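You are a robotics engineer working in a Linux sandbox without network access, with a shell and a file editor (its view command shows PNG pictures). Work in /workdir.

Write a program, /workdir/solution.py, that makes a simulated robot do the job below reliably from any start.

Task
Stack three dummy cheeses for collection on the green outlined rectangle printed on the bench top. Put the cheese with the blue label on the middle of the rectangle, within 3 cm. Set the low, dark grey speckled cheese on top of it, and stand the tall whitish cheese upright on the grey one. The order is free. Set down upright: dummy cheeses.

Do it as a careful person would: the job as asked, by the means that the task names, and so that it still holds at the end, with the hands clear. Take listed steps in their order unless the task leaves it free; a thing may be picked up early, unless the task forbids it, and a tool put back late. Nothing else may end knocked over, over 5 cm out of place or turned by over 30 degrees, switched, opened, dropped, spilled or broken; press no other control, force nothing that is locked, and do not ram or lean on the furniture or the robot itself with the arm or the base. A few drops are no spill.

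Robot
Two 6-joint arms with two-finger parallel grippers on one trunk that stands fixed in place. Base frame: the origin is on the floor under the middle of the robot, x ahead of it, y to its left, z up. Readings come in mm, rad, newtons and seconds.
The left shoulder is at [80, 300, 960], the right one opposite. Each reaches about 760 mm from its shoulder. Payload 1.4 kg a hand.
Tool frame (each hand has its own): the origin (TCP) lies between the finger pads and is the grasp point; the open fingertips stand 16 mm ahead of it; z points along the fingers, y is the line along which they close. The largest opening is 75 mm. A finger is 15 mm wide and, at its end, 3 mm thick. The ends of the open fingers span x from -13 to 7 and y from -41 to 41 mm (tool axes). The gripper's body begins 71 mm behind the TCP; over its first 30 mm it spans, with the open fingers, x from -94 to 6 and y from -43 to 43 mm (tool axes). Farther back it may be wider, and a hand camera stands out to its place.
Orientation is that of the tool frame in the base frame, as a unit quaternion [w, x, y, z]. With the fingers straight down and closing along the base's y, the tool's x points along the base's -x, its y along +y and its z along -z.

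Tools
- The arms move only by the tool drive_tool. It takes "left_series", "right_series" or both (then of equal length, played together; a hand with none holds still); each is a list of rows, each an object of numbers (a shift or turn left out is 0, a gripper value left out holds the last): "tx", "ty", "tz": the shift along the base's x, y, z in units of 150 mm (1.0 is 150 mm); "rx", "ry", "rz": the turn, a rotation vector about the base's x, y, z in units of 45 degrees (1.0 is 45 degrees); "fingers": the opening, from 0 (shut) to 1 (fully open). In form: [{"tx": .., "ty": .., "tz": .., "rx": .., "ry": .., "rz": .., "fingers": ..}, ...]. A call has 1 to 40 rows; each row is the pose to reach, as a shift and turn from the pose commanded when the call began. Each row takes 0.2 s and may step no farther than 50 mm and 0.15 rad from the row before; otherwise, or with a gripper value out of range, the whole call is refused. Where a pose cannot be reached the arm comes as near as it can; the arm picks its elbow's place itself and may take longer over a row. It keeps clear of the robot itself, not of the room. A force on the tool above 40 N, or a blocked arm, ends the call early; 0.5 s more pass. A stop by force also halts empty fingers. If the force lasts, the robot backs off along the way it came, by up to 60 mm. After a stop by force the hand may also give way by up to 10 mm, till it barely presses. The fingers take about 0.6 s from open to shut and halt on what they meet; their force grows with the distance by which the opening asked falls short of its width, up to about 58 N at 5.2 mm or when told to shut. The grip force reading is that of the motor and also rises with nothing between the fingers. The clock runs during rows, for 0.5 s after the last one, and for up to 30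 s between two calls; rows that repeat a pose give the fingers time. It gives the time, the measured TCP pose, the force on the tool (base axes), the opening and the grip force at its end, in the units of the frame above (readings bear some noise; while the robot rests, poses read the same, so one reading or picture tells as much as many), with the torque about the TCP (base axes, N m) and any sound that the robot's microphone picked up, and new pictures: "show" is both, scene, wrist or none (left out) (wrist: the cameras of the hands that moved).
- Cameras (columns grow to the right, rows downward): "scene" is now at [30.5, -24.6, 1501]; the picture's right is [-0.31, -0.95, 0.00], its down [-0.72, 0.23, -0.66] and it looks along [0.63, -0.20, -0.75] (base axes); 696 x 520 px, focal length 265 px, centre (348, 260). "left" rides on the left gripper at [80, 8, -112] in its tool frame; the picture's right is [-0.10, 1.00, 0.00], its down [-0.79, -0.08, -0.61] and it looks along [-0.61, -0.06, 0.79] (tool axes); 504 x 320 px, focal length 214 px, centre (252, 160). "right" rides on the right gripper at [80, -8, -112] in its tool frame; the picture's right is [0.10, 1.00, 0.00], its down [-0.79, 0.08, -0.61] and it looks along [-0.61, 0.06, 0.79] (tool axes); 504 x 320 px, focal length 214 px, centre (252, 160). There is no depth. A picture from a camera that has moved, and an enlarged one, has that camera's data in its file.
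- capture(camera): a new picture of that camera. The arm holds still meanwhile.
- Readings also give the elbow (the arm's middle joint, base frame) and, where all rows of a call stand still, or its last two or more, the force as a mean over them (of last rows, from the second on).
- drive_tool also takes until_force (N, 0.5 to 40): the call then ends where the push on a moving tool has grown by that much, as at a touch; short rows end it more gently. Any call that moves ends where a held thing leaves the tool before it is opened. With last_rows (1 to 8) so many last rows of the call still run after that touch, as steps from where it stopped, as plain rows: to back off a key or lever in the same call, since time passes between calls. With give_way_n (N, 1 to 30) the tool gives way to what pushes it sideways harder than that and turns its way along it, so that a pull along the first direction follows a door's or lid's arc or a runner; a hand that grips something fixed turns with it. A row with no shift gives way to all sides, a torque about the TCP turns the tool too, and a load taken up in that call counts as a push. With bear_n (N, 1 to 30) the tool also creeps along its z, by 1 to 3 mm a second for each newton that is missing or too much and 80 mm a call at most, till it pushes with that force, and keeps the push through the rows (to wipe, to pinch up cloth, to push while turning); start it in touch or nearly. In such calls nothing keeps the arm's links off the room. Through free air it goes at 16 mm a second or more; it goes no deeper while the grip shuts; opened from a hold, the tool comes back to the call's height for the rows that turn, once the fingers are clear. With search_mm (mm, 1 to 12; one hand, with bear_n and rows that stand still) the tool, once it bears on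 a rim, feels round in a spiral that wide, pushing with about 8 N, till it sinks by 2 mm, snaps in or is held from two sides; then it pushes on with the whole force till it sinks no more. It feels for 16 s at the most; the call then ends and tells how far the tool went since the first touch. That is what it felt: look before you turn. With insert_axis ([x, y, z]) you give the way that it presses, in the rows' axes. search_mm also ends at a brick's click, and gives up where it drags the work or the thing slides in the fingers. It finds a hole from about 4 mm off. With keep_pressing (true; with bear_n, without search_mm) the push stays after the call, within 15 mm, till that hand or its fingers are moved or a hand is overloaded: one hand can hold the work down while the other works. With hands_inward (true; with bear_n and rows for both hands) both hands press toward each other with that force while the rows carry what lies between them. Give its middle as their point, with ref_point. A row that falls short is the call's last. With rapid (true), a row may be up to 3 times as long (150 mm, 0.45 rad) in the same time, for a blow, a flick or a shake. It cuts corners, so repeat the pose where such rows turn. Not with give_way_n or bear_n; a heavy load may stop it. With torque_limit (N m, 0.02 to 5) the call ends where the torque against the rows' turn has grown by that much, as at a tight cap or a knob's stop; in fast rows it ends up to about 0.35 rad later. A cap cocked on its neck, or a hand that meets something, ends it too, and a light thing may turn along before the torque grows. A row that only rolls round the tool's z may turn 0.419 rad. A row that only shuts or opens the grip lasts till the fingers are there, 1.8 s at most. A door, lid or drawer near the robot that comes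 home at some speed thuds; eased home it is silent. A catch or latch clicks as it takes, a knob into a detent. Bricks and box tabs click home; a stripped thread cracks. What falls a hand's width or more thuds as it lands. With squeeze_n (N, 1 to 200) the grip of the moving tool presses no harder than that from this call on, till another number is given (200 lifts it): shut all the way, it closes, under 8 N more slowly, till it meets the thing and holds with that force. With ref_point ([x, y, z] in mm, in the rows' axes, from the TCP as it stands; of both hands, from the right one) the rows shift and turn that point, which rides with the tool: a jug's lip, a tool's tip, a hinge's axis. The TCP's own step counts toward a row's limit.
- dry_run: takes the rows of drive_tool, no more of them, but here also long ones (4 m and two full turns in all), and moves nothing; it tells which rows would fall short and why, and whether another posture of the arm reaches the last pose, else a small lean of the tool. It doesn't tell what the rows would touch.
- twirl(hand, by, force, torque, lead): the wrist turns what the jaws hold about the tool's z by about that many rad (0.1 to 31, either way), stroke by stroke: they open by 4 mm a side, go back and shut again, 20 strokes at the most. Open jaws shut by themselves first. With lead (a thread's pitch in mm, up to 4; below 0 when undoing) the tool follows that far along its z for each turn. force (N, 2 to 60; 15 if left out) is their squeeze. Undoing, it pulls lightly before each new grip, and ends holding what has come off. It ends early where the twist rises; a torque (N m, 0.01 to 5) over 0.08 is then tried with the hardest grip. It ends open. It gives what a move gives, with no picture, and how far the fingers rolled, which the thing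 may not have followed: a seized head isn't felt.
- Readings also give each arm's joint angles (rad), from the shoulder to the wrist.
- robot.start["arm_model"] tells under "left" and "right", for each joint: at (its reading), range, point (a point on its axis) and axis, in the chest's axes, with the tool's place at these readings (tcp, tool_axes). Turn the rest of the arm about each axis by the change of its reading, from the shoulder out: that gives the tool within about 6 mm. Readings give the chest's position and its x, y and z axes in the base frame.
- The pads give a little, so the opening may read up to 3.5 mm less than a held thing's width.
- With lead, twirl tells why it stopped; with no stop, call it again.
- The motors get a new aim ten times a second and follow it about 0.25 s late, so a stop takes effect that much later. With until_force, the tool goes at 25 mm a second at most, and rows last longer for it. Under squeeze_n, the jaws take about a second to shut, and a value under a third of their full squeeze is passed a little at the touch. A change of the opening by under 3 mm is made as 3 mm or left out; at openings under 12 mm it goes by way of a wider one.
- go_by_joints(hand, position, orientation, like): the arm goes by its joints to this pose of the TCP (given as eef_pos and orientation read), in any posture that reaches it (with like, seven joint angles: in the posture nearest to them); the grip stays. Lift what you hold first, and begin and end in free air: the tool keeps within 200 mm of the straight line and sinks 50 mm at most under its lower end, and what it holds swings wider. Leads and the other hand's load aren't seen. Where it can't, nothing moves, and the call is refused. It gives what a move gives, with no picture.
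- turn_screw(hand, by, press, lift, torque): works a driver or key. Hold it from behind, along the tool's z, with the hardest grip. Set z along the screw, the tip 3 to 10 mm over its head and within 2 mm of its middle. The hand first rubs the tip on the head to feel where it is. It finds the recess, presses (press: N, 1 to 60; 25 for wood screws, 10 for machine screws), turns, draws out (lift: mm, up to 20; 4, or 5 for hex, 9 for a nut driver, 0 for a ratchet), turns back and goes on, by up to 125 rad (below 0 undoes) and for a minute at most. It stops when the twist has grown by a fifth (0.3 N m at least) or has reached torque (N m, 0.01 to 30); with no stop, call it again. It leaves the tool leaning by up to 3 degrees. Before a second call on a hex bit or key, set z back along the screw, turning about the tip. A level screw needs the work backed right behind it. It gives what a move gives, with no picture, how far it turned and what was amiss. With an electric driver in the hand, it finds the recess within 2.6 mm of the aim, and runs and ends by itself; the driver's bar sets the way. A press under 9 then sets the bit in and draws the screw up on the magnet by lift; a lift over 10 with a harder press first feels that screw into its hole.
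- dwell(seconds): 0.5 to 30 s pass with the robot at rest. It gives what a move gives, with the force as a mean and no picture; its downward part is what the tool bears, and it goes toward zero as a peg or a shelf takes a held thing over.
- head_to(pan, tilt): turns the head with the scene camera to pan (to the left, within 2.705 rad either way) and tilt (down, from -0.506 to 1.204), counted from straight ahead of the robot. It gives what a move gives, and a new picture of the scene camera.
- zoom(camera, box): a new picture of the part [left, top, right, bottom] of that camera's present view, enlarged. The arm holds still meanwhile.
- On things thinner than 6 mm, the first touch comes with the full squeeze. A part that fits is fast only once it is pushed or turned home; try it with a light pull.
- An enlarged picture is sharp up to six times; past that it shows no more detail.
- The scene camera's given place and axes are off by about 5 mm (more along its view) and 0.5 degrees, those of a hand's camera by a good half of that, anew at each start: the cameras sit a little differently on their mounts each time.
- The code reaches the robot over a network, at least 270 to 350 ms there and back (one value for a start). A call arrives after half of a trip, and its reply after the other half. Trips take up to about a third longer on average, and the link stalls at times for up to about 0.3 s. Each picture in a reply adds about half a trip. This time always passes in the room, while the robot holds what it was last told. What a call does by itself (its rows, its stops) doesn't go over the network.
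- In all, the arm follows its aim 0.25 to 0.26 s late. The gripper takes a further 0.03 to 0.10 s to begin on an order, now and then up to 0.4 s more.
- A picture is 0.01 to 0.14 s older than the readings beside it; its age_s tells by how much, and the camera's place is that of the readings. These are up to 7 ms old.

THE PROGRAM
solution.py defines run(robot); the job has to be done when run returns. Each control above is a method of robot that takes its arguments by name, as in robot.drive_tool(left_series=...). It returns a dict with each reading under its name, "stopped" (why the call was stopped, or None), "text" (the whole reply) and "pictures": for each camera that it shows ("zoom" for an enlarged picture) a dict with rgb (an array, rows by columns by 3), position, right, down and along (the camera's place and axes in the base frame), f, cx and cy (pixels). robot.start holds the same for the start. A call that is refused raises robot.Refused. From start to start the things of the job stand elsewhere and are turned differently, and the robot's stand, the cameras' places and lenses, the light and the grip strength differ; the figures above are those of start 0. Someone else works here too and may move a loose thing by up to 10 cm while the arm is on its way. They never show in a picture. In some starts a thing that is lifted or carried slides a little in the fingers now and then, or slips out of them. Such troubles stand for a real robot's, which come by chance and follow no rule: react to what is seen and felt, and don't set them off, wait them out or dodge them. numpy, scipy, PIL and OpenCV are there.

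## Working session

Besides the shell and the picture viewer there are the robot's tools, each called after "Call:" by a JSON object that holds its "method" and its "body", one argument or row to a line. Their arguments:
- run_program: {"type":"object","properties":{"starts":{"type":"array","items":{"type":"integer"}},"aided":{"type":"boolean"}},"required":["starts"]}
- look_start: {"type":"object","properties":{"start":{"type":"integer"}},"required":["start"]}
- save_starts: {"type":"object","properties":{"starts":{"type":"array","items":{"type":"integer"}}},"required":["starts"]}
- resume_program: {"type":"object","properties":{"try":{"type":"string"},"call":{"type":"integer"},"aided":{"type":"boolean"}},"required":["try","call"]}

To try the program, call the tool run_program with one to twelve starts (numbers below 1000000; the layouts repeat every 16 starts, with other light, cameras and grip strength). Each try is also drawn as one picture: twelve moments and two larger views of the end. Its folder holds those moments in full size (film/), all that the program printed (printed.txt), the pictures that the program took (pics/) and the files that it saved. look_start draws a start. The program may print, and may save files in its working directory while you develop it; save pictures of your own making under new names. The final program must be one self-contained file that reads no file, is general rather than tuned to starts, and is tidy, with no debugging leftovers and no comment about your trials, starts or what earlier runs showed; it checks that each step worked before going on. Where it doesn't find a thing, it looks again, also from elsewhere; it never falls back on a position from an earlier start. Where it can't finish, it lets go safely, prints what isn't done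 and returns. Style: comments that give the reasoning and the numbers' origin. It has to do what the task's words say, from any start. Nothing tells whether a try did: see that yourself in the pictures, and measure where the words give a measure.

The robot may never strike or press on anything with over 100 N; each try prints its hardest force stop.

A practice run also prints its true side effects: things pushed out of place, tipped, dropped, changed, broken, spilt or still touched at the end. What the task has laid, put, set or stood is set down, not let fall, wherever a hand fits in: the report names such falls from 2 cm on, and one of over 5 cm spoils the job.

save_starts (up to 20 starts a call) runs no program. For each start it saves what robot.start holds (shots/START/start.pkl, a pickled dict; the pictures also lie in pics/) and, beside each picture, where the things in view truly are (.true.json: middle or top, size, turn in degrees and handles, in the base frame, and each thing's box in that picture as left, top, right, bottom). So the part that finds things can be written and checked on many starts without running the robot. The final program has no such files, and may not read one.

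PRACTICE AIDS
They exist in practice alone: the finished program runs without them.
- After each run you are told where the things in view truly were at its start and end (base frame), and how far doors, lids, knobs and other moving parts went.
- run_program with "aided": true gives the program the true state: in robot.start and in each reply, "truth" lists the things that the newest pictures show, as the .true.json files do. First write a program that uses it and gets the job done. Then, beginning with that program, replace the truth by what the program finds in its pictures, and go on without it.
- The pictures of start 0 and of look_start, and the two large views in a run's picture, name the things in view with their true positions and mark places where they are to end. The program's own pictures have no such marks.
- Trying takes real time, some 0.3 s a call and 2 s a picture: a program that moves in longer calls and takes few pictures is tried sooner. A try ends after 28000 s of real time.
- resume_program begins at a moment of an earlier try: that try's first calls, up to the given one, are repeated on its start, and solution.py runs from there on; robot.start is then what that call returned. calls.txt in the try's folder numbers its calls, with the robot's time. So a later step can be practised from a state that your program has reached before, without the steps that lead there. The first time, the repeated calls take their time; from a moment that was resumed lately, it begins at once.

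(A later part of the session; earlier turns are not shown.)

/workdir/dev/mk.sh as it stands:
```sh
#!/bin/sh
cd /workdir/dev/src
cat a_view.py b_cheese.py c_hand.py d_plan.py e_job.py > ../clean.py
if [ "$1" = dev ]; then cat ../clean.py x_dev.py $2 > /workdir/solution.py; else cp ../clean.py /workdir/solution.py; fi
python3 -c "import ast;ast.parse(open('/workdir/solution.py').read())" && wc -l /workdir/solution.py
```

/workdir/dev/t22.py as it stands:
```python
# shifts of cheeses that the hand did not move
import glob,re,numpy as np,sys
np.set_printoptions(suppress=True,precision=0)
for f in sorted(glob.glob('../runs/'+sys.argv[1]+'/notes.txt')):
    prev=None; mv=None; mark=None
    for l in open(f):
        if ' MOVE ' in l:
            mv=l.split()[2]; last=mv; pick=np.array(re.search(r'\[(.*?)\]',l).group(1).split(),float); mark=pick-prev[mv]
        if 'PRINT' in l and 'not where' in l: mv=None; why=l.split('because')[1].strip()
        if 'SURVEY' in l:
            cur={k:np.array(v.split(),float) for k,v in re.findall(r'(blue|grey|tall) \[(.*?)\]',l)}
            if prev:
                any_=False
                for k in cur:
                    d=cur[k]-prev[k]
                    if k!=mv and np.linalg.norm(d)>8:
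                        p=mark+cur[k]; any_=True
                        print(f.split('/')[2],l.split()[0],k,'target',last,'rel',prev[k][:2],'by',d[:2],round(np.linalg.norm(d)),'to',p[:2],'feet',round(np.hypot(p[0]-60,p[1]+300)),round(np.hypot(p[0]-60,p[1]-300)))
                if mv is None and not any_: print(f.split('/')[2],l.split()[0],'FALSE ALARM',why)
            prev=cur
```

```bash
cd /workdir/dev; cat src/c_hand.py src/d_plan.py
```

```text
# ------------------------------------------------------------------- hands
# A pose is [x, y, z, azimuth, lean]: the fingers close along a level line and point toward the
# azimuth, leaning up from straight down. Straight down, the arms would not reach the cheeses.

def attitude(poses):
    """The tool's axes, as columns, at a pose (or several)."""
    return turn(poses[..., 3:4] * UP) @ turn((np.pi - poses[..., 4:5]) * [0, 1, 0])


def pose_of(place, axes):
    _, across, along = axes.T
    azimuth = np.arctan2(-across[0], across[1])
    return np.r_[place, azimuth, np.arctan2(along @ heading(azimuth), -along[2])]


def shifted(poses, by):
    moved = np.array(poses, float)
    moved[..., :3] += by
    return moved


def backed_off(poses, distance):
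    """A pose drawn back along the fingers."""
    return shifted(poses, -distance * attitude(poses)[..., 2])


# The edge of an open finger as its camera sees it, up the inside, over the tip and down the
# outside (tool axes; traced from hand pictures).
FINGER_EDGE = np.array([(-33.5, 38.5, -20), (-19.5, 37.8, -3), (-5.5, 37.5, 13), (6, 37.8, 16), (6.5, 39.7, 16),
                        (7.5, 42.5, -2), (7.5, 46.4, -17.6), (7.5, 53, -32), (7.5, 59.8, -49)])


def finger_offset(views):
    """How far the dark, open fingers seem from their true place, in views given in tool axes."""
    legs = np.diff(FINGER_EDGE, axis=0)
    points = (FINGER_EDGE[:-1] + np.linspace(0.1, 0.9, 4)[:, None, None] * legs).reshape(-1, 3)
    ways = np.tile(unit(legs), (4, 1))
    points, ways = np.r_[points, points * [1, -1, 1]], np.r_[ways, ways * [-1, 1, -1]]

    def contrast(view, offsets):
        out = 1.2 * unit(view.pixel(points + ways) - view.pixel(points))[:, ::-1] * [1, -1]
        light = np.log(blur(view.rgb.max(-1), 0.7) + 20)
        pixels = view.pixel(points + offsets[:, None])
        return np.tanh(2 * (sample(light, pixels + out) - sample(light, pixels - out))).sum(1)

    best = np.zeros(3)
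    for steps in (np.arange(-11, 12), np.arange(-1, 1.1, 0.25)):
        offsets = best + grid(steps, steps, steps)
        best = offsets[sum(contrast(view, offsets) for view in views).argmax()]
    return best


# Friction holds a loaded hand anywhere from 0 to 20 mm under its aim, and that changes on the way.
RISING_LAG = 12.0


class Trouble(Exception):
    """A step did not work."""


class Hand:
    """One arm, driven in the frame in which the head camera sees the bench."""

    def __init__(self, robot, side):
        self.robot, self.side = robot, side
        self.foot = np.array([*robot.start["arm_model"][side]["point"][0][:2], 0.0])
        self.shoulder_z = robot.start["chest position"][2]
        self.reply = robot.start
        # What calibration finds: the true tool is the read one turned by twist (tool axes) and
        # moved by drift (base axes); the true camera is the given one moved by mount (tool axes).
        self.twist, self.drift, self.mount = np.eye(3), np.zeros(3), np.zeros(3)
        self.calibrated, self.finger_views = False, []
        # Rows count from the commanded pose, which the soft joints trail by some millimetres.
        self.aim = self.read()
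        self.trim = np.zeros(3)

    def read(self):
        w, x, y, z = self.reply[self.side + "_orientation"]
        return np.array(self.reply[self.side + "_eef_pos"], float), Rotation.from_quat([x, y, z, w]).as_matrix()

    def opening(self):
        return self.reply[self.side + "_opening"]

    def tcp(self):
        return self.read()[0] + self.drift

    def axes(self):
        return self.read()[1] @ self.twist

    def pose(self):
        return pose_of(self.tcp(), self.axes())

    def aimed_pose(self):
        """The pose that, if asked for, leaves the command as it is."""
        return pose_of(self.aim[0] + self.drift - self.trim, self.aim[1] @ self.twist)

    def holds(self, kind):
        """Whether the opening fits a cheese: it reads 1 to 4 mm under the width, less if gripped off the middle."""
        return -12 < self.opening() - 2 * kind.radius < 4

    def as_gripped(self, kind):
        """The held cheese, if it hasn't shifted in the fingers."""
        return Cheese(kind, self.tcp() + (kind.height / 2 - kind.grip) * UP)

    def bearing(self, point):
        return np.arctan2(point[1] - self.foot[1], point[0] - self.foot[0])

    def reach_left(self, poses):
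        """Millimetres to spare at each pose, before the arm is straight or a wrist joint at its end.

        From robot.start["arm_model"]: the TCP lies at (43.2, 0, 166.5) from where the last two axes
        cross, that point 74 mm from the wrist's pitch axis, the shoulder 20 mm out from the foot;
        upper arm and forearm are 264 and 252.2 mm long, the forearm cranked by 0.24 rad.
        """
        tool = attitude(poses) @ self.twist.T
        cross = poses[..., :3] - self.drift - tool @ [43.2, 0, 166.5] - self.foot - self.shoulder_z * UP
        out = unit(cross * [1, 1, 0])
        side = np.cross(UP, out)
        swing = (tool[..., 2] * side).sum(-1)
        link = unit(tool[..., 2] - swing[..., None] * side)
        hinge = np.cross(side, link)
        roll = np.arctan2((hinge * tool[..., 1]).sum(-1), (hinge * tool[..., 0]).sum(-1))
        wrist = cross - 74 * link - 20 * out
        stretch = np.linalg.norm(wrist, axis=-1)
        forearm = (np.arctan2((wrist * out).sum(-1), wrist[..., 2]) + 0.24
                   + np.arccos(np.clip((stretch ** 2 + 252.2 ** 2 - 264 ** 2) / (2 * 252.2 * stretch), -1, 1)))
        pitch = np.pi - np.arctan2((link * out).sum(-1), -link[..., 2]) - forearm
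        joints = np.min([1.536 - np.abs(pitch), 1.2 - np.abs(np.arcsin(swing)), 2.059 - np.abs(roll)], 0)
        return np.minimum(516 - stretch, 150 * joints)

    def drive(self, rows, **options):
        self.reply = self.robot.drive_tool(**{self.side + "_series": rows}, **options)
        # After a stop, or a row out of reach, the robot counts from the measured pose instead.
        stopped = self.reply["stopped"] or ("out of reach" if "commanded pose is now" in self.reply["text"] else None)
        if stopped:
            self.aim, self.trim = self.read(), np.zeros(3)
        return stopped

    def follow(self, path, step=40.0, **options):
        """Go through poses by straight legs, at most step mm a row. Tells why it stopped early, if so."""
        path = np.atleast_2d(path)
        place, axes = self.aim
        aims = []
        for goal, goal_axes in zip(path[:, :3] - self.drift + self.trim, attitude(path) @ self.twist.T):
            rotation = Rotation.from_matrix(goal_axes @ axes.T).as_rotvec()
            count = int(max(np.linalg.norm(goal - place) / step, np.linalg.norm(rotation) / 0.13)) + 1
            aims += [(place + part * (goal - place), turn(part * rotation) @ axes)
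                     for part in np.arange(1, count + 1) / count]
            place, axes = goal, goal_axes
        for first in range(0, len(aims), 38):
            chunk = aims[first:first + 38]
            rows = [np.r_[(place - self.aim[0]) / 150,
                          Rotation.from_matrix(axes @ self.aim[1].T).as_rotvec(degrees=True) / 45]
                    for place, axes in [self.aim] + chunk + chunk[-1:]]
            # The soft arm swings once in about three rows, and friction would hold it where it has
            # overshot to. A mean over three rows starts and stops it without a swing.
            rows = ndimage.uniform_filter1d(np.array(rows), 3, axis=0, mode="nearest")
            stopped = self.drive([dict(zip(("tx", "ty", "tz", "rx", "ry", "rz"), row.tolist())) for row in rows],
                                 **options)
            if stopped:
                return stopped
            self.aim = chunk[-1]
        return None

    def move(self, path, step=40.0):
        """Go through free air, and make sure of having got there."""
        stopped = self.follow(path, step)
        miss = np.linalg.norm(self.tcp() - np.atleast_2d(path)[-1, :3])
        if stopped:
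            raise Trouble(f"a move was {stopped.split(';')[0]}")
        if miss > 20 + RISING_LAG:
            raise Trouble(f"the {self.side} hand ended {miss:.0f} mm from its goal")

    def creep(self, path):
        """Go through poses a call at a time, aiming each past its goal by what friction left of the last."""
        for pose in np.atleast_2d(path):
            self.move(pose, 15)
            miss = pose[:3] - self.tcp()
            # With a load, a rising arm trails by up to 20 mm.
            self.trim = np.clip(self.trim + 0.8 * miss, -12, [12, 12, 24])
        return miss @ turn(pose[3] * UP)

    def settle(self, pose, within):
        """Creep to a pose, till it is within so many mm (ahead, aside, up). Gives what is still missing."""
        for _ in range(4):
            miss = self.creep(pose)
            if np.all(np.abs(miss) < within):
                break
        return miss

    def rise(self, pose):
        """Get at least as high as a pose, aimed so that the hand stays about that high on a level way."""
        for lag in RISING_LAG * np.array([1.0, 1.5, 2.0]):
            self.trim[2] = lag
            self.move(pose, 15)
            if self.tcp()[2] > pose[2] - 5:
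                return
        raise Trouble(f"the {self.side} hand did not rise far enough")

    def touch_down(self, height):
        """Lower a held thing till it is borne, which is expected at some height of the TCP; then ease the push.

        Friction swamps the force reading, so the touch shows by the hand no longer following. The arm
        is soft, about 0.35 N a millimetre: each step past the touch adds about 1 N.
        """
        stalls = 0
        # Down to 35 mm past that: the arm's lag and the steps that show the touch.
        for _ in np.arange(self.tcp()[2], height - 35, -2.5):
            before = self.tcp()[2]
            if self.follow(shifted(self.aimed_pose(), -2.5 * UP)):
                return
            stalls = stalls + 1 if before - self.tcp()[2] < 1.2 else 0
            # Friction stalls a step too, so a touch that comes early has to last.
            gap = self.tcp()[2] - height
            if stalls >= (1 if gap < 4 else 2 if gap < 8 else 8):
                self.follow(shifted(self.aimed_pose(), 2 * stalls * UP))
                return
        raise Trouble(f"the {self.side} hand found nothing to set its cheese on")

    def fingers(self, opening, **options):
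        self.drive([{"fingers": opening}], **options)

    def note_fingers(self):
        """Keep a picture of the open fingers; several, with different backgrounds, show their whole edge."""
        place, axes = self.read()
        picture = self.robot.capture(camera=self.side)["pictures"][self.side]
        self.finger_views.append(View(picture).correct(axes.T, place, -place))

    def look(self, points):
        """An enlarged picture of some points by this hand's camera, with the camera put where it truly is."""
        place, axes = self.read()
        in_tool = (points - self.tcp()) @ self.axes() - self.mount
        view = View(zoom(self.robot, self.side, self.finger_views[-1], in_tool))
        view.at = view.at + axes @ self.mount
        return view.correct(axes @ self.twist @ axes.T, place, self.drift)

    def sight(self, cheeses, others):
        """Where some cheeses seem to be from this hand, each within about 20 mm of where it is expected."""
        view = self.look(around(np.vstack([cheese.skin for cheese in cheeses]), 17))
        starts = grid((-9, 0, 9), (-9, 0, 9)) @ view.axes[:2]
        found = []
        for cheese in cheeses:
            rest = found + cheeses[len(found) + 1:] + others
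            fits = [fit_cheese(view, cheese.moved(start), rest) for start in starts]
            # Of two outlines that fit about as well, the nearer is the likelier.
            found.append(max(fits, key=lambda fit: fit.match - 0.005 * np.linalg.norm(fit.middle - cheese.middle)))
        return found

    def weighed(self, shift, point):
        """A shift seen at a point, less a third of it along the sight, where a size gives it only to 2 or 3 mm."""
        sight = unit(point - self.tcp() - self.axes() @ self.finger_views[-1].at)
        return shift - sight * (sight @ shift) / 3

    def calibrate(self, mark_axes, mark):
        """With the rectangle in sight: fix the camera by the fingers, then the hand by the rectangle."""
        self.twist, self.drift = np.eye(3), np.zeros(3)
        self.note_fingers()
        self.mount = -finger_offset(self.finger_views)
        place, axes = self.read()
        close = self.look(around(mark + OUTLINE @ mark_axes.T, 30))
        share, seen_axes, seen = sight_outline(close, mark_axes, mark, place)
        error = mark_axes @ seen_axes.T
        drift = mark + error @ (place - seen) - place
        # Parts of three sides at least, and errors within twice what the arms are said to have.
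        if share > 0.55 and np.linalg.norm(drift) < 35 and Rotation.from_matrix(error).magnitude() < np.radians(12):
            self.twist, self.drift, self.calibrated = axes.T @ error @ axes, drift, True
        return self.calibrated


# ---------------------------------------------------------------- planning

def hand_balls():
    """The open hand as balls (x, y, z, radius; tool axes), from the robot's description.

    The camera is a 24 mm cube behind its lens, on a stalk. When the hand leans it hangs
    underneath, 136 mm behind the TCP, and is what limits the lean near the bench.
    """
    def chain(first, last, count):
        return np.linspace(first, last, count)

    half = np.r_[chain((3, 40, 12, 4), (0, 44, -20, 7), 5), chain((-2, 47, -35, 10), (-6, 51, -69, 13), 3),
                 chain((-10, 40, 8, 4), (-80, 51, -69, 13), 6), chain((-10, 15, -86, 18), (-10, 45, -86, 18), 2),
                 [(85, 8, -118, 15)]]
    middle = np.r_[chain((70, 0, -121, 13), (0, 0, -121, 13), 5), chain((-43, 0, -110, 38), (-43, 0, -190, 38), 3)]
    return np.r_[half, half * [1, -1, 1, 1], middle]


HAND_BALLS = hand_balls()
CAMERA_BALL = HAND_BALLS[HAND_BALLS[:, 0].argmax()]
LEANS = np.radians(np.arange(34, 62, 2))
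SWINGS = np.radians(np.arange(-60, 61, 10))  # of the fingers, off the line from the arm's foot
SPARE_REACH = 6.0    # room for the trims and for what the hand camera corrects
LOOK_BACK = 100.0    # from this far back along the fingers the hand camera sees a cheese whole
CLOSE_LOOK = 45.0    # this far back the fingertips are still clear of the cheese, were it 14 mm aside
DETOUR_COST = 35.0   # a second move is worth about this many millimetres of missing room
CARRY_GAP = 16.0     # under a carried cheese: enough for the hand's error, and harmless if it slips
SHOULDER = 12.0      # the radius to which a cheese's top edge is rounded
LEAST_ROOM = 3.0     # between the open hand and a cheese that it is not to touch
MOST_NUDGE = 14.0    # a finger's thickness and the jaws' spare width: enough to part cheeses that touch


def balls_at(poses):
    return poses[..., None, :3] + HAND_BALLS[:, :3] @ np.swapaxes(attitude(poses), -1, -2)


def hand_room(poses, others):
    """The least gap, at each pose, between the hand and some cheeses; below 0, how far they overlap."""
    balls = balls_at(poses)
    room = np.full(poses.shape[:-1], np.inf)
    for other in others:
        beside = other.distance(balls) - other.radius + SHOULDER
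        above = balls[..., 2] - other.top + SHOULDER
        gaps = np.where((beside > 0) & (above > 0), np.hypot(beside, above), np.maximum(beside, above))
        room = np.minimum(room, (gaps - SHOULDER - HAND_BALLS[:, 3]).min(-1))
    return room


def run_up(poses, others):
    """Where the last stretch to a grip begins: back along the fingers, with their tips just clear of the cheese.

    Where a neighbour leaves no room, it lies back on the level, so that a finger nudges the
    neighbour aside instead of coming down on it.
    """
    tight = hand_room(poses, others)[..., None] < LEAST_ROOM
    return np.where(tight, shifted(poses, -45 * heading(poses[..., 3])), backed_off(poses, 28))


def camera_room(poses, bench):
    return poses[..., 2] + attitude(poses)[..., 2, :] @ CAMERA_BALL[:3] - CAMERA_BALL[3] - bench


def clear_heights(path, others, margin, load=None):
    """How high the TCP has to be along a path, to pass over the cheeses that come within a margin.

    load is the held cheese's (radius, depth under the TCP).
    """
    parts, radii = balls_at(path), HAND_BALLS[:, 3]
    depths = path[:, None, 2] - parts[..., 2] + radii
    if load:
        parts, radii = np.hstack([parts, path[:, None, :3]]), np.r_[radii, load[0]]
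        depths = np.c_[depths, np.full(len(path), load[1])]
    heights = np.zeros(len(path))
    for other in others:
        gaps = other.distance(parts) - other.radius - radii
        # A cheese that is taken from beside another need not rise in order to draw away from it.
        near = gaps < (np.minimum(margin, gaps[0] - 1) if load else margin)
        heights = np.maximum(heights, (near * (other.top + depths + CARRY_GAP)).max(1))
    return heights


def straight(start, goal, step):
    """Poses at most a step apart; turning counts at the camera's distance from the TCP."""
    length = max(np.linalg.norm((goal - start)[:3]), 140 * np.abs(goal - start)[3:].max())
    return np.linspace(start, goal, int(length / step) + 2)


def route(start, goal, others):
    """A straight way for the empty hand, raised wherever it passes near a cheese."""
    path = straight(start, goal, 25)
    # 55 mm to the side covers one step of the path and the corner that the trailing arm cuts.
    path[:, 2] = np.maximum(path[:, 2], clear_heights(path, others, 55) + RISING_LAG)
    return np.vstack([path, goal])


def carry_legs(start, goal, others, bench, load):
    """The way for a held cheese as level legs, which the hand joins by rising or sinking on the spot.

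    The cheese stays just over the bench, except where it or the hand has to pass over another.
    """
    path = straight(start, goal, 5)
    lowest = bench + load[1] + CARRY_GAP
    # Rise three steps early, as a rising hand wanders by some millimetres; never dip between two rises.
    need = ndimage.maximum_filter1d(clear_heights(path, others, 12, load), 7)
    need = np.minimum(np.maximum.accumulate(need), np.maximum.accumulate(need[::-1])[::-1])
    # Three heights do: over the bench, over a cheese, and a little raised for the camera's sake.
    high = ndimage.binary_dilation(need > lowest + 20, iterations=2)
    path[:, 2] = np.select([high, need > lowest], [need.max(), need[~high].max(initial=lowest)], lowest)
    return np.split(path, np.flatnonzero(np.diff(path[:, 2])) + 1)


def pose_cost(hand, poses, others, bench, least_room):
    """How awkward it is to come down along the fingers to each pose and rise from it; inf if it can't be."""
    way_in = [backed_off(poses, LOOK_BACK), backed_off(poses, CLOSE_LOOK), run_up(poses, others)]
    lifted = shifted(poses, (CARRY_GAP + RISING_LAG) * UP)
    reach = np.min([hand.reach_left(station) for station in way_in + [poses, lifted]], 0)
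    # A nudge could topple the tall cheese.
    clear = np.min([hand_room(station, others) for station in way_in]
                   + [hand_room(poses, [other for other in others if other.kind is TALL])], 0)
    room = np.minimum(clear, hand_room(poses, others))
    under = camera_room(poses, bench)
    cost = (np.maximum(22 - reach, 0) + 2 * np.maximum(22 - room, 0) + 1.5 * np.maximum(24 - under, 0)
            + 2 * DETOUR_COST * (room < LEAST_ROOM))
    return np.where((reach > SPARE_REACH) & (clear > LEAST_ROOM) & (room > least_room) & (under > 9), cost, np.inf)


def grip_costs(hand, kind, middles, others, bench, least_room):
    """For a cheese at each of some places, and for each lean: the best pose of the hand, and its cost."""
    poses = np.zeros((len(middles), len(LEANS), len(SWINGS), 5))
    poses[..., :3] = (middles + (kind.grip - kind.height / 2) * UP)[:, None, None]
    poses[..., 3] = hand.bearing(middles.T)[:, None, None] + SWINGS
    poses[..., 4] = LEANS[:, None]
    costs = pose_cost(hand, poses.reshape(-1, 5), others, bench, np.repeat(least_room, len(LEANS) * len(SWINGS)))
    costs = costs.reshape(poses.shape[:3]) + 15 * np.abs(SWINGS)
    return costs.min(2), np.take_along_axis(poses, costs.argmin(2)[..., None, None], 2)[:, :, 0]


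def way_cost(hand, kind, pick, place, others, bench):
    """How high a cheese has to be carried, and so how far it would fall if it slipped; inf if out of reach."""
    way = np.vstack(carry_legs(pick, place, others, bench, (kind.radius, kind.grip)))
    if hand.reach_left(shifted(way, RISING_LAG * UP)).min() < SPARE_REACH / 2:
        return np.inf
    # Height that the goal itself asks for counts less.
    return np.maximum(way[:, 2, None] - CARRY_GAP - [bench + kind.grip, place[2]], 0).mean(0) @ [0.1, 0.4]


def plan_move(hands, cheese, goals, spots, others, bench):
    """The next (hand, pick pose, place pose) that brings a cheese to one of some goals, or None.

    The lean is the same at both ends of a move, so that the cheese stays level. Where no hand can
    do both ends well with one lean, the cheese goes by way of a free spot on the bench.
    """
    middles = np.vstack([cheese.middle, goals, spots])
    ends = np.arange(1, 1 + len(goals))
    # Only picking up may nudge a neighbour.
    least_room = np.r_[-MOST_NUDGE, np.full(len(middles) - 1, LEAST_ROOM)]
    costs, poses = map(np.array, zip(*(grip_costs(hand, cheese.kind, middles, others, bench, least_room)
                                       for hand in hands)))

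    def best_move(start, targets):
        """(cost, move) from one of the middles to the best of some others. Ways are slow to rate, so go by grips."""
        lengths = np.linalg.norm(middles[targets] - middles[start], axis=1)
        grips = costs[:, [start]] + costs[:, targets] + 0.02 * lengths[:, None]
        least, best = np.inf, None
        for which, target, lean in np.transpose(np.unravel_index(np.argsort(grips, axis=None)[:40], grips.shape)):
            if grips[which, target, lean] >= least:
                break
            hand, pick, place = hands[which], poses[which, start, lean], poses[which, targets[target], lean]
            cost = grips[which, target, lean] + way_cost(hand, cheese.kind, pick, place, others, bench)
            if cost < least:
                least, best = cost, (hand, pick, place)
        return least, best

    least, best = best_move(0, ends)
    for spot in range(1 + len(goals), len(middles)):
        (there, move), (onward, _) = best_move(0, [spot]), best_move(spot, ends)
        if there + onward + DETOUR_COST < least:
            least, best = there + onward + DETOUR_COST, move
    return best
```

```bash
cd /workdir/dev; cat src/e_job.py; cat src/x_dev.py; cat sum.sh
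```

```text
# -------------------------------------------------------------------- head

class Head:
    """The scene camera. Its first sight of the rectangle, set level, is the frame for the whole job."""

    # Pan and tilt: at the bench ahead, then, to look again, to either side and nearer.
    GAZES = ((0.0, 0.82), (0.4, 0.82), (-0.4, 0.82), (0.0, 1.05))

    def __init__(self, robot):
        self.robot = robot
        self.gaze = self.whole = self.mark = self.mark_axes = None
        self.correction = np.eye(3), np.zeros(3)

    def look(self, points):
        return View(zoom(self.robot, "scene", self.whole, points)).correct(*self.correction)

    def overview(self):
        """The part of the view that holds the arms' reach, enlarged: the whole view misses thin lines."""
        half = 0.21 * np.array(self.whole.rgb.shape[1::-1])
        return self.look(self.whole.at + 800 * self.whole.ray(self.whole.centre + [-half, half]))

    def turn_to(self, gaze):
        """Turn the head and fix its camera by the rectangle. Tells whether the rectangle showed."""
        self.gaze, self.correction = None, (np.eye(3), np.zeros(3))
        self.whole = View(self.robot.head_to(pan=gaze[0], tilt=gaze[1])["pictures"]["scene"])
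        axes, middle = search_outline(self.overview())[1:] if self.mark is None else (self.mark_axes, self.mark)
        close = self.look(around(middle + OUTLINE @ axes.T, 15))
        share, axes, middle = fit_outline(close, green_ink(close, close.scale(middle)), axes, middle)
        # Parts of three sides at least, lying level within 4 degrees.
        if share < 0.55 or axes[2, 2] < np.cos(np.radians(4)):
            return False
        if self.mark is None:
            self.mark, self.mark_axes = middle, turn(np.arctan2(axes[1, 0], axes[0, 0]) * UP)
        self.gaze, self.correction = gaze, (self.mark_axes @ axes.T, middle, self.mark - middle)
        self.whole.correct(*self.correction)
        return True

    def cheeses(self):
        """The three cheeses by kind, or None: each wrinkled patch gets a close look, the nearest first."""
        patches = wrinkled_patches(self.overview(), self.mark + 0.7 * OUTLINE @ self.mark_axes.T)
        piles, found = [], None
        for patch in sorted(patches, key=lambda patch: np.linalg.norm(patch.mean(0) - self.mark))[:8]:
            # The cheeses lie between the bench and the camera, so their own size is margin enough.
            view = self.look(around(patch, 45))
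            piles += [pile for behind in patch for kinds in PILES if (pile := fit_pile(view, kinds, behind))]
            found = choose_piles(piles, view.at)
            if found and all(cheese.match > SURE_MATCH for cheese in found.values()):
                break
        return found


# --------------------------------------------------------------------- job

SQUEEZE = 20.0     # newtons: many times a dummy's weight, a third of the full grip
HAND_ERROR = 24.0  # the most that a calibrated hand is off by; a cheese that seems farther off has moved
ON_MARK = 20.0     # the task allows 30 mm; the rest is for the camera's error
ON_CHEESE = 10.0   # a third of a cheese's radius, so that the stack stands firm
ELBOW_ROOM = 95.0  # between two cheeses' middles, for a finger to pass between them
MOST_MOVES = 14    # three do when all goes well


class Job:
    """Looks, makes the one move that is due, and looks again, till the stack is seen to stand."""

    def __init__(self, robot):
        self.robot = robot
        self.head = Head(robot)
        self.hands = [Hand(robot, "right"), Hand(robot, "left")]
        self.cheeses = {}
        self.bench = None
        self.footing = []  # places known to be bench top

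    def do(self):
        if not any(self.head.turn_to(gaze) for gaze in Head.GAZES):
            raise Trouble("the green rectangle was not found")
        self.bench = self.head.mark[2]
        self.footing += list(self.head.mark + OUTLINE @ self.head.mark_axes.T)
        for hand in self.hands:
            self.prepare(hand)
        if not any(hand.calibrated for hand in self.hands):
            raise Trouble("neither hand's camera found the rectangle")
        for _ in range(MOST_MOVES):
            self.survey()
            if not self.misplaced():
                return
            self.transfer(*self.next_move())
        self.survey()
        if self.misplaced():
            raise Trouble("too many moves went wrong")

    def park(self, hand, height=170.0):
        """Go to where the hand is clear of the cheeses, the other arm and the head's view."""
        lean = np.radians(45 + 0.15 * (height - 170))
        hand.trim = np.zeros(3)
        hand.move(route(hand.pose(), np.r_[hand.foot + [400, 0, self.bench + height], 0, lean], self.cheeses.values()))

    def prepare(self, hand):
        """Bring a hand up from before the bench, and calibrate it over the rectangle."""
        hand.move(shifted(hand.pose(), max(self.bench + 60 - hand.tcp()[2], 0) * UP))
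        hand.note_fingers()
        self.park(hand)
        hand.note_fingers()
        azimuth = hand.bearing(self.head.mark)
        # From these distances and heights the rectangle lies between the fingers and the picture's edge.
        for back, height, lean in ((170, 175, 33), (140, 200, 28), (210, 220, 36)):
            pose = np.r_[self.head.mark - back * heading(azimuth) + height * UP, azimuth, np.radians(lean)]
            nearer = pose + np.arange(40)[:, None] * np.r_[-5 * heading(azimuth) - 2 * UP, 0, 0.008]
            hand.move(nearer[np.argmax(hand.reach_left(nearer) > 10)])
            if hand.calibrate(self.head.mark_axes, self.head.mark):
                break
        self.park(hand)

    def survey(self):
        """Find the three cheeses; if need be with the hands lifted out of the view, and the head turned."""
        found = self.head.cheeses()
        if not found:
            for hand in self.hands:
                self.park(hand, 280)
            found = next(filter(None, (self.head.turn_to(gaze) and self.head.cheeses() for gaze in Head.GAZES)), None)
        if not found:
            self.cheeses = {}
            raise Trouble("the three cheeses could not all be found standing")
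        self.cheeses = found
        self.footing += [cheese.middle for cheese in found.values() if cheese.base < self.bench + 5]

    def goal(self, kind):
        """Where a cheese's middle belongs, as the one under it stands now."""
        if kind is BLUE:
            return self.head.mark + kind.height / 2 * UP
        under = self.cheeses[STACK[STACK.index(kind) - 1]]
        return np.r_[under.middle[:2], under.top + kind.height / 2]

    def misplaced(self):
        """The kinds still to be stacked, from the bottom up."""
        for storey, kind in enumerate(STACK):
            allowed = ON_MARK if kind is BLUE else ON_CHEESE
            if kind not in self.cheeses or np.linalg.norm(self.cheeses[kind].middle - self.goal(kind)) > allowed:
                return STACK[storey:]
        return ()

    def others(self, cheese):
        return [other for other in self.cheeses.values() if other.kind is not cheese.kind]

    def free_spots(self, cheese):
        """Places for a cheese's middle, well inside what is known to be bench, that are in nothing's way."""
        known = cv2.convexHull(np.float32(self.footing)[:, :2].copy())
        spots = self.head.mark + grid(*[np.arange(-400, 401, 20)] * 2, [cheese.kind.height / 2]) @ self.head.mark_axes.T
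        free = np.array([cv2.pointPolygonTest(known, spot[:2].tolist(), True) > 12 for spot in spots])
        for other in self.others(cheese):
            free &= other.distance(spots) > ELBOW_ROOM
        if cheese.kind is not BLUE:
            free &= np.linalg.norm((spots - self.head.mark)[:, :2], axis=1) > ELBOW_ROOM
        return spots[free & (cheese.distance(spots) > 30)]

    def plan(self, cheese, goal=None, without=None):
        """A move, as plan_move gives it, to a goal or else to any free spot; as if one other cheese were gone."""
        spots = self.free_spots(cheese)
        goals = spots if goal is None else goal[None]
        others = [other for other in self.others(cheese) if other is not without]
        if len(goals) == 0 or any(other.is_over(cheese) for other in others):
            return None
        return plan_move([hand for hand in self.hands if hand.calibrated], cheese, goals, spots, others, self.bench)

    def next_move(self):
        """(cheese, hand, pick pose, place pose): the next cheese to its place, or what hinders that aside."""
        due, *later = (self.cheeses[kind] for kind in self.misplaced())
        goal = self.goal(due.kind)
        hindering = [other for other in later if other.is_over(due) or other.distance(goal) < ELBOW_ROOM - 15]
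        if not hindering:
            if plan := self.plan(due, goal):
                return due, *plan
            hindering = [other for other in later if self.plan(due, goal, without=other)]
        for other in hindering:
            if plan := self.plan(other):
                return other, *plan
        raise Trouble(f"no hand can bring the {due.kind.name} cheese to its place")

    def transfer(self, cheese, hand, pick, place):
        """One move. Even if it fails, it ends with the cheese set down and the hand parked."""
        kind, others, depth = cheese.kind, self.others(cheese), cheese.kind.grip
        try:
            depth = self.grasp(hand, cheese, pick, others)
            self.carry(hand, kind, depth, place, others)
            self.set_down(hand, kind, place, others)
        except (Trouble, self.robot.Refused) as trouble:
            print(f"Looking again, because {trouble}.")
            if hand.holds(kind):
                self.put_back(hand, kind, depth, pick, others)
        self.withdraw(hand)

    def put_back(self, hand, kind, depth, pick, others):
        """Set a held cheese down where it came from or, failing that, where it is."""
        try:
            self.carry(hand, kind, depth, pick, others)
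            self.set_down(hand, kind, pick, others)
        except (Trouble, self.robot.Refused):
            if hand.holds(kind):
                hand.touch_down(self.bench + kind.grip)

    def withdraw(self, hand):
        """Let go and leave along the fingers, so that they brush nothing."""
        if hand.opening() < 70:
            hand.fingers(1.0)
        hand.move(backed_off(hand.aimed_pose(), LOOK_BACK), 15)
        self.park(hand)

    def grasp(self, hand, cheese, pick, others):
        """Come down on a cheese, steering by the hand's camera, and grip it. Gives its depth under the TCP."""
        kind, base, last_stretch = cheese.kind, cheese.base, run_up(pick, others) - pick
        hand.move(route(hand.pose(), backed_off(pick, LOOK_BACK), others + [cheese]))
        # The hand's error changes little on the way down.
        for back, allowed in ((LOOK_BACK, HAND_ERROR), (CLOSE_LOOK, HAND_ERROR / 2)):
            if back < LOOK_BACK:
                hand.creep([backed_off(pick, (LOOK_BACK + back) / 2), backed_off(pick, back)])
            seen, = hand.sight([cheese], others)
            shift = hand.weighed(seen.middle - cheese.middle, cheese.middle)
            if seen.match < GOOD_MATCH or np.linalg.norm(shift) > allowed:
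                raise Trouble(f"the {kind.name} cheese is not where it was")
            cheese, pick = cheese.moved(shift), shifted(pick, shift)
        # The open jaws have 6 mm to spare on either side.
        hand.settle(pick + last_stretch, (6, 2, 6))
        miss = hand.creep([pick + 0.4 * last_stretch, pick])
        if np.linalg.norm(miss) > 4 and np.linalg.norm(hand.creep(pick)) > 5:
            raise Trouble(f"the fingers did not get down beside the {kind.name} cheese")
        hand.fingers(0.0, squeeze_n=SQUEEZE)
        if not hand.holds(kind):
            raise Trouble(f"the fingers did not close on the {kind.name} cheese")
        return hand.tcp()[2] - base

    def carry(self, hand, kind, depth, goal, others):
        """Bring the held cheese to just over a pose. The hand goes on only once it has truly risen."""
        slid = 0.0
        for leg in carry_legs(hand.aimed_pose(), goal, others, self.bench, (kind.radius, depth)):
            hand.rise(shifted(leg[0], slid * UP))
            if leg[0, 2] - depth > self.bench + GREY.height:
                # Before passing over another cheese, see whether this one has slid down in the fingers.
                expected = hand.as_gripped(kind)
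                seen, = hand.sight([expected], others)
                slid = np.clip(expected.base - seen.base, 0, 20) if seen.match > GOOD_MATCH else 10.0
                if slid > 4:
                    hand.rise(shifted(leg[0], slid * UP))
            hand.move(shifted(leg[-1], slid * UP), 20)
            if not hand.holds(kind):
                raise Trouble(f"the {kind.name} cheese slipped")

    def set_down(self, hand, kind, place, others):
        """Line the held cheese up with its place by the hand's camera, and lower it till it is borne."""
        spot = place[:3] - kind.grip * UP
        under = [other for other in others if other.distance(spot) < 5 and abs(other.top - spot[2]) < 5]
        held = hand.as_gripped(kind)
        for gap in (9.0, 4.0):
            # Seen in one picture, the two cheeses share the hand's error, which so drops out.
            seen, *below = hand.sight([held] + under, [])
            if seen.match > GOOD_MATCH:
                held = held.moved(hand.weighed(seen.middle - held.middle, held.middle))
            for lower in below:
                shift = hand.weighed(lower.middle - under[0].middle, lower.middle)
                if lower.match < GOOD_MATCH or np.linalg.norm(shift) > HAND_ERROR:
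                    raise Trouble(f"the {lower.kind.name} cheese is not where it was")
                under, spot = [under[0].moved(shift)], spot + shift
            before = hand.tcp()
            place = np.r_[before + spot - np.r_[held.middle[:2], held.base], place[3:]]
            hand.settle(shifted(place, gap * UP), (3, 2, 5))
            held = held.moved(hand.tcp() - before)
        hand.touch_down(place[2])


def run(robot):
    job = Job(robot)
    try:
        job.do()
    except (Trouble, robot.Refused) as trouble:
        print(f"Not done, because {trouble}. Not seen in place: the "
              + ", the ".join(kind.name for kind in job.misplaced()) + " cheese.")


# ===== development logging (not part of the final program)
import pickle, time
np.set_printoptions(suppress=True,precision=1,linewidth=200)
NAME={BLUE:'blue',GREY:'grey',TALL:'tall'}
class Spy:
    def __init__(s,r): s.r=r; s.start=r.start; s.Refused=r.Refused; s.truth={}; s.n=0; s.note(r.start)
    def note(s,o):
        t=o.get('truth') or []
        if isinstance(t,dict): t=t.get('things',[])
        for th in t: s.truth[th['name']]=th
    def __getattr__(s,n):
        def f(**k):
            o=getattr(s.r,n)(**k); s.note(o); s.n+=1
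            if o.get('stopped') or 'commanded pose is now' in o['text'] or 'sound' in o['text']: note('STOP',o.get('stopped'),[l for l in o['text'].split('\n') if not l.startswith(('left_','right_','t:','chest','head'))])
            return o
        return f
    def T(s,n): return ([t for k,t in s.truth.items() if n in k and ('cheese' in k or 'mark' in k)] or [None])[0]
_out=open('notes.txt','w'); LOG=[]; G={}
def note(*a): print(G['r'].n,*a,file=_out,flush=True)
def true(k):
    r=G['r']; h=G['job'].head; g=r.T('green'); t=r.T(NAME[k])
    if not g or not t: return np.full(3,np.nan)
    dy=(np.arctan2(h.mark_axes[1,0],h.mark_axes[0,0])-np.radians(g['yaw'])+np.pi/2)%np.pi-np.pi/2
    return h.mark+turn(dy*UP)@(np.array(t['centre'])-g['top'])
def tilt(k): t=G['r'].T(NAME[k]); return t and t['tilt']
def rec(tag,view,**k):
    h=G['job'].head
    LOG.append(dict(tag=tag,n=G['r'].n,view=dict(view.__dict__,layers=None,rgb=view.rgb.astype(np.uint8)),true=h.mark is not None and {NAME[q]:true(q) for q in STACK},tilt={NAME[q]:tilt(q) for q in STACK},mark=(h.mark_axes,h.mark),**k))
def wrap(cls,name,after=None,before=None):
    f=getattr(cls,name)
    def g(s,*a,**k):
        if before: before(s,*a)
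        o=f(s,*a,**k)
        if after: after(s,o,*a)
        return o
    setattr(cls,name,g)
def rel(h,v): return v@turn(h.pose()[3]*UP)
wrap(Job,'__init__',lambda s,o,r:G.update(job=s))
wrap(Head,'look',lambda s,o,p:rec('head',o))
wrap(Hand,'look',lambda s,o,p:G.update(view=o))
def _sight(s,o,cs,others):
    rec('sight',G['view'],guess=[(NAME[c.kind],c.middle) for c in cs],others=[(NAME[c.kind],c.middle) for c in others])
    for c,g in zip(o,cs): note('   sight',NAME[c.kind],f'q{c.match:.2f}','vs guess',rel(s,c.middle-g.middle),'vs true',rel(s,c.middle-true(c.kind)),'vs tcp',rel(s,c.middle-s.tcp()),'tilt',tilt(c.kind))
wrap(Hand,'sight',_sight)
wrap(Hand,'calibrate',lambda s,o,*a:note(s.side,o,'twist',Rotation.from_matrix(s.twist).as_rotvec(degrees=True),'drift',s.drift,'mount',s.mount))
wrap(Hand,'follow',lambda s,o,p,*a:note('      to',np.atleast_2d(p)[-1,:3],'off',rel(s,s.tcp()-np.atleast_2d(p)[-1,:3]),'trim',rel(s,s.trim),'z',round(s.tcp()[2],1),'F',s.reply[s.side+'_ft_force'],s.opening()))
wrap(Hand,'fingers',lambda s,o,*a:note('   fingers',s.opening()))
wrap(Hand,'touch_down',lambda s,o,p:note('   touched',round(s.tcp()[2]-p,1)),lambda s,p:note('   touch_down',round(p,1)))
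wrap(Job,'survey',lambda s,o:note('SURVEY',round(time.process_time()),*[f"{NAME[k]} {c.middle-s.head.mark} q{c.match:.2f} err{c.middle-true(k)} t{tilt(k)}|" for k,c in s.cheeses.items()]))
wrap(Job,'transfer',None,lambda s,c,h,a,b:note('MOVE',NAME[c.kind],h.side,a[:3],np.degrees(a[3:]),b[:3],np.degrees(b[3:]),'reach',h.reach_left(np.array([a,b]))))
_print=print
def print(*a,**k):
    if not k: note('PRINT',*a)
    _print(*a,**k)
_run=run
def run(robot):
    G['r']=Spy(robot)
    try: _run(G['r'])
    finally: pickle.dump(LOG,open('log.pkl','wb'))
#!/bin/sh
for d in "$@"; do echo "== $d"; grep -h "SURVEY\|MOVE\|PRINT\|STOP\|False" $d/notes.txt | sed 's/  */ /g; s/\[ /[/g; s/ \]/]/g; s/ err\[[^]]*\]//g; s/ t0//g' | cut -c1-170; done
```

```bash
cd /workdir/dev; ./mk.sh; awk 'length>120{print FILENAME": "FNR": "length}' src/[a-e]_*.py; python3 -m pyflakes clean.py 2>&1 | head; python3 t22.py '015*' 2>&1 | tail -30 | cut -c1-200
```

```text
1171 /workdir/solution.py
src/b_cheese.py: 242: 121
src/b_cheese.py: 254: 121
python3.13: No module named pyflakes
015_start31 124 grey target blue rel [194. 577.] by [-168. -505.] 532 to [655. -43.] feet 648 686
015_start37 48 tall target blue rel [-14. 256.] by [48. 55.] 73 to [600. 244.] feet 766 543
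015_start37 100 grey target blue rel [-85. 144.] by [20. -2.] 20 to [500.  76.] feet 578 494
015_start41 29 tall target tall rel [-15. 256.] by [ 30. -45.] 54 to [581.  52.] feet 628 577
015_start43 66 grey target grey rel [-78. 151.] by [22. 83.] 86 to [513. 118.] feet 616 488
```

Call:
{"method": "run_program", "body": {
  "starts": [100,101,102,103,104,105,106,107]
}}

```text
start 100: the program ran to its end; ended at 206 s after 122 calls; force stops 0; side effects: none; picture: runs/016_start100/film.png
truly, at the start (base frame, mm): blue-labelled dummy cheese middle [579.0, 113.0, 948.0], turned 90.0 degrees; green pick-up mark top [565.0, -65.0, 930.0], turned -90.0 degrees; ash grey dummy cheese middle [495.0, 110.0, 947.0], turned -90.0 degrees; tall white dummy cheese middle [528.0, 223.0, 959.0], turned -161.0 degrees; top right drawer middle [629.0, 105.0, 798.0], slid to 0.0 (shut 0.0, open 380.0); second right drawer middle [629.0, 105.0, 649.0], slid to 0.0 (shut 0.0, open 380.0)
truly, at the end (base frame, mm): blue-labelled dummy cheese middle [568.0, -67.0, 948.0], turned 66.0 degrees; green pick-up mark top [565.0, -65.0, 930.0], turned -90.0 degrees; ash grey dummy cheese middle [568.0, -67.0, 983.0], turned -109.0 degrees; tall white dummy cheese middle [567.0, -68.0, 1029.0], turned 176.0 degrees; round dummy cheese middle [810.0, 235.0, 954.0], turned -90.0 degrees; pass tray middle [800.0, 190.0, 955.0], turned -90.0 degrees; top right drawer middle [629.0, 105.0, 798.0], slid to 0.0 (shut 0.0, open 380.0); reject tray middle [800.0, -50.0, 955.0], turned -90.0 degrees
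truly, parts that move: top right drawer slides from 0 (shut) to 380 (open) mm: 0 at the start, 0 to 0 on the way, 0 at the end; second right drawer slides from 0 (shut) to 380 (open) mm: 0 at the start, 0 to 0 on the way, 0 at the end
Looking again, because the blue-labelled cheese is not where it was.

start 101: the program ran to its end; ended at 177 s after 104 calls; force stops 0; side effects: none; picture: runs/016_start101/film.png
truly, at the start (base frame, mm): blue-labelled dummy cheese middle [600.0, 69.0, 948.0], turned -90.0 degrees; green pick-up mark top [565.0, -65.0, 930.0], turned -90.0 degrees; ash grey dummy cheese middle [479.0, 78.0, 947.0], turned -75.0 degrees; tall white dummy cheese middle [550.0, 190.0, 959.0], turned -90.0 degrees; top right drawer middle [629.0, 105.0, 798.0], slid to 0.0 (shut 0.0, open 380.0); second right drawer middle [629.0, 105.0, 649.0], slid to 0.0 (shut 0.0, open 380.0)
truly, at the end (base frame, mm): blue-labelled dummy cheese middle [563.0, -61.0, 948.0], turned -93.0 degrees; green pick-up mark top [565.0, -65.0, 930.0], turned -90.0 degrees; ash grey dummy cheese middle [564.0, -62.0, 983.0], turned -91.0 degrees; tall white dummy cheese middle [560.0, -61.0, 1029.0], turned -113.0 degrees; round dummy cheese middle [810.0, 235.0, 954.0], turned -90.0 degrees; pass tray middle [800.0, 190.0, 955.0], turned -90.0 degrees; top right drawer middle [629.0, 105.0, 798.0], slid to 0.0 (shut 0.0, open 380.0)
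truly, parts that move: top right drawer slides from 0 (shut) to 380 (open) mm: 0 at the start, 0 to 0 on the way, 0 at the end; second right drawer slides from 0 (shut) to 380 (open) mm: 0 at the start, 0 to 0 on the way, 0 at the end

start 102: the program ran to its end; ended at 184 s after 110 calls; force stops 0; side effects: none; picture: runs/016_start102/film.png
truly, at the start (base frame, mm): blue-labelled dummy cheese middle [511.0, -110.0, 948.0], turned 13.0 degrees; green pick-up mark top [565.0, -165.0, 930.0], turned -90.0 degrees; ash grey dummy cheese middle [532.0, 0.0, 947.0], turned -18.0 degrees; tall white dummy cheese middle [550.0, 90.0, 959.0], turned -90.0 degrees; top right drawer middle [629.0, 5.0, 798.0], slid to 0.0 (shut 0.0, open 380.0)
truly, at the end (base frame, mm): blue-labelled dummy cheese middle [567.0, -161.0, 948.0], turned 5.0 degrees; green pick-up mark top [565.0, -165.0, 930.0], turned -90.0 degrees; ash grey dummy cheese middle [565.0, -162.0, 983.0], turned -35.0 degrees; tall white dummy cheese middle [567.0, -163.0, 1029.0], turned -113.0 degrees; reject tray middle [800.0, -150.0, 955.0], turned -90.0 degrees; round dummy cheese middle [810.0, 135.0, 954.0], turned -90.0 degrees; undersized dummy cheese middle [800.0, -110.0, 947.0], turned -90.0 degrees; pass tray middle [800.0, 90.0, 955.0], turned -90.0 degrees; top right drawer middle [629.0, 5.0, 798.0], slid to 0.0 (shut 0.0, open 380.0); wire rack middle [835.0, 470.0, 936.0], turned -89.0 degrees
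truly, parts that move: top right drawer slides from 0 (shut) to 380 (open) mm: 0 at the start, 0 to 0 on the way, 0 at the end; second right drawer slides from 0 (shut) to 380 (open) mm: 0 at the start, 0 to 0 on the way, 0 at the end

start 103: the program ran to its end; ended at 216 s after 131 calls; force stops 0; side effects: none; picture: runs/016_start103/film.png
truly, at the start (base frame, mm): blue-labelled dummy cheese middle [621.0, 34.0, 948.0], turned 35.0 degrees; green pick-up mark top [615.0, -115.0, 930.0], turned -90.0 degrees; ash grey dummy cheese middle [531.0, 32.0, 947.0], turned -171.0 degrees; tall white dummy cheese middle [594.0, 161.0, 959.0], turned 71.0 degrees; top right drawer middle [679.0, 55.0, 798.0], slid to 0.0 (shut 0.0, open 380.0); second right drawer middle [679.0, 55.0, 649.0], slid to 0.0 (shut 0.0, open 380.0)
truly, at the end (base frame, mm): blue-labelled dummy cheese middle [616.0, -112.0, 948.0], turned 23.0 degrees; green pick-up mark top [615.0, -115.0, 930.0], turned -90.0 degrees; ash grey dummy cheese middle [615.0, -112.0, 983.0], turned 173.0 degrees; tall white dummy cheese middle [616.0, -113.0, 1029.0], turned 45.0 degrees; round dummy cheese middle [860.0, 185.0, 954.0], turned -90.0 degrees
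truly, parts that move: top right drawer slides from 0 (shut) to 380 (open) mm: 0 at the start, 0 to 0 on the way, 0 at the end; second right drawer slides from 0 (shut) to 380 (open) mm: 0 at the start, 0 to 0 on the way, 0 at the end

start 104: the program ran to its end; ended at 267 s after 148 calls; force stops 0; side effects: none; picture: runs/016_start104/film.png
truly, at the start (base frame, mm): blue-labelled dummy cheese middle [576.0, 68.0, 948.0], turned 101.0 degrees; green pick-up mark top [565.0, -65.0, 930.0], turned -90.0 degrees; ash grey dummy cheese middle [495.0, 110.0, 947.0], turned -90.0 degrees; tall white dummy cheese middle [521.0, 216.0, 959.0], turned -144.0 degrees; top right drawer middle [629.0, 105.0, 798.0], slid to 0.0 (shut 0.0, open 380.0); second right drawer middle [629.0, 105.0, 649.0], slid to 0.0 (shut 0.0, open 380.0)
truly, at the end (base frame, mm): blue-labelled dummy cheese middle [565.0, -63.0, 948.0], turned 86.0 degrees; green pick-up mark top [565.0, -65.0, 930.0], turned -90.0 degrees; ash grey dummy cheese middle [565.0, -65.0, 983.0], turned -108.0 degrees; tall white dummy cheese middle [560.0, -67.0, 1029.0], turned -170.0 degrees; round dummy cheese middle [810.0, 235.0, 954.0], turned -90.0 degrees; pass tray middle [800.0, 190.0, 955.0], turned -90.0 degrees; top right drawer middle [629.0, 105.0, 798.0], slid to 0.0 (shut 0.0, open 380.0); reject tray middle [800.0, -50.0, 955.0], turned -90.0 degrees
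truly, parts that move: top right drawer slides from 0 (shut) to 380 (open) mm: 0 at the start, 0 to 0 on the way, 0 at the end; second right drawer slides from 0 (shut) to 380 (open) mm: 0 at the start, 0 to 0 on the way, 0 at the end
Looking again, because a move was stopped in row 5 (left hand): the held thing left the tool.

start 105: the program ran to its end; ended at 207 s after 122 calls; force stops 0; side effects: none; picture: runs/016_start105/film.png
truly, at the start (base frame, mm): blue-labelled dummy cheese middle [557.0, -49.0, 948.0], turned -180.0 degrees; green pick-up mark top [565.0, -165.0, 930.0], turned -90.0 degrees; ash grey dummy cheese middle [476.0, -28.0, 947.0], turned 79.0 degrees; tall white dummy cheese middle [550.0, 90.0, 959.0], turned -90.0 degrees; top right drawer middle [629.0, 5.0, 798.0], slid to 0.0 (shut 0.0, open 380.0)
truly, at the end (base frame, mm): blue-labelled dummy cheese middle [564.0, -163.0, 948.0], turned 178.0 degrees; green pick-up mark top [565.0, -165.0, 930.0], turned -90.0 degrees; ash grey dummy cheese middle [563.0, -164.0, 983.0], turned 62.0 degrees; tall white dummy cheese middle [564.0, -164.0, 1029.0], turned -82.0 degrees; reject tray middle [800.0, -150.0, 955.0], turned -90.0 degrees; round dummy cheese middle [810.0, 135.0, 954.0], turned -90.0 degrees; undersized dummy cheese middle [800.0, -110.0, 947.0], turned -90.0 degrees; pass tray middle [800.0, 90.0, 955.0], turned -90.0 degrees
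truly, parts that move: top right drawer slides from 0 (shut) to 380 (open) mm: 0 at the start, 0 to 0 on the way, 0 at the end; second right drawer slides from 0 (shut) to 380 (open) mm: 0 at the start, 0 to 0 on the way, 0 at the end
Looking again, because a move was stopped in row 6 (right hand): the held thing left the tool.

start 106: the program ran to its end; ended at 179 s after 107 calls; force stops 0; side effects: none; picture: runs/016_start106/film.png
truly, at the start (base frame, mm): blue-labelled dummy cheese middle [608.0, 88.0, 948.0], turned 126.0 degrees; green pick-up mark top [565.0, -65.0, 930.0], turned -90.0 degrees; ash grey dummy cheese middle [503.0, 99.0, 947.0], turned -90.0 degrees; tall white dummy cheese middle [550.0, 190.0, 959.0], turned -90.0 degrees; top right drawer middle [629.0, 105.0, 798.0], slid to 0.0 (shut 0.0, open 380.0); second right drawer middle [629.0, 105.0, 649.0], slid to 0.0 (shut 0.0, open 380.0)
truly, at the end (base frame, mm): blue-labelled dummy cheese middle [566.0, -64.0, 948.0], turned 121.0 degrees; green pick-up mark top [565.0, -65.0, 930.0], turned -90.0 degrees; ash grey dummy cheese middle [568.0, -66.0, 983.0], turned -106.0 degrees; tall white dummy cheese middle [565.0, -62.0, 1029.0], turned -113.0 degrees; round dummy cheese middle [810.0, 235.0, 954.0], turned -90.0 degrees; top right drawer middle [629.0, 105.0, 798.0], slid to 0.0 (shut 0.0, open 380.0); pass tray middle [800.0, 190.0, 955.0], turned -90.0 degrees
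truly, parts that move: top right drawer slides from 0 (shut) to 380 (open) mm: 0 at the start, 0 to 0 on the way, 0 at the end; second right drawer slides from 0 (shut) to 380 (open) mm: 0 at the start, 0 to 0 on the way, 0 at the end

start 107: the program ran to its end; ended at 189 s after 108 calls; force stops 0; side effects: none; picture: runs/016_start107/film.png
truly, at the start (base frame, mm): blue-labelled dummy cheese middle [580.0, 40.0, 948.0], turned -90.0 degrees; green pick-up mark top [565.0, -115.0, 930.0], turned -90.0 degrees; ash grey dummy cheese middle [487.0, 35.0, 947.0], turned 119.0 degrees; tall white dummy cheese middle [530.0, 161.0, 959.0], turned 116.0 degrees; top right drawer middle [629.0, 55.0, 798.0], slid to 0.0 (shut 0.0, open 380.0)
truly, at the end (base frame, mm): blue-labelled dummy cheese middle [563.0, -115.0, 948.0], turned -102.0 degrees; green pick-up mark top [565.0, -115.0, 930.0], turned -90.0 degrees; ash grey dummy cheese middle [565.0, -115.0, 983.0], turned 102.0 degrees; tall white dummy cheese middle [566.0, -116.0, 1029.0], turned 92.0 degrees; round dummy cheese middle [810.0, 185.0, 954.0], turned -90.0 degrees; pass tray middle [800.0, 140.0, 955.0], turned -90.0 degrees; top right drawer middle [629.0, 55.0, 798.0], slid to 0.0 (shut 0.0, open 380.0); reject tray middle [800.0, -100.0, 955.0], turned -90.0 degrees; undersized dummy cheese middle [800.0, -60.0, 947.0], turned -90.0 degrees
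truly, parts that move: top right drawer slides from 0 (shut) to 380 (open) mm: 0 at the start, 0 to 0 on the way, 0 at the end; second right drawer slides from 0 (shut) to 380 (open) mm: 0 at the start, 0 to 0 on the way, 0 at the end
```

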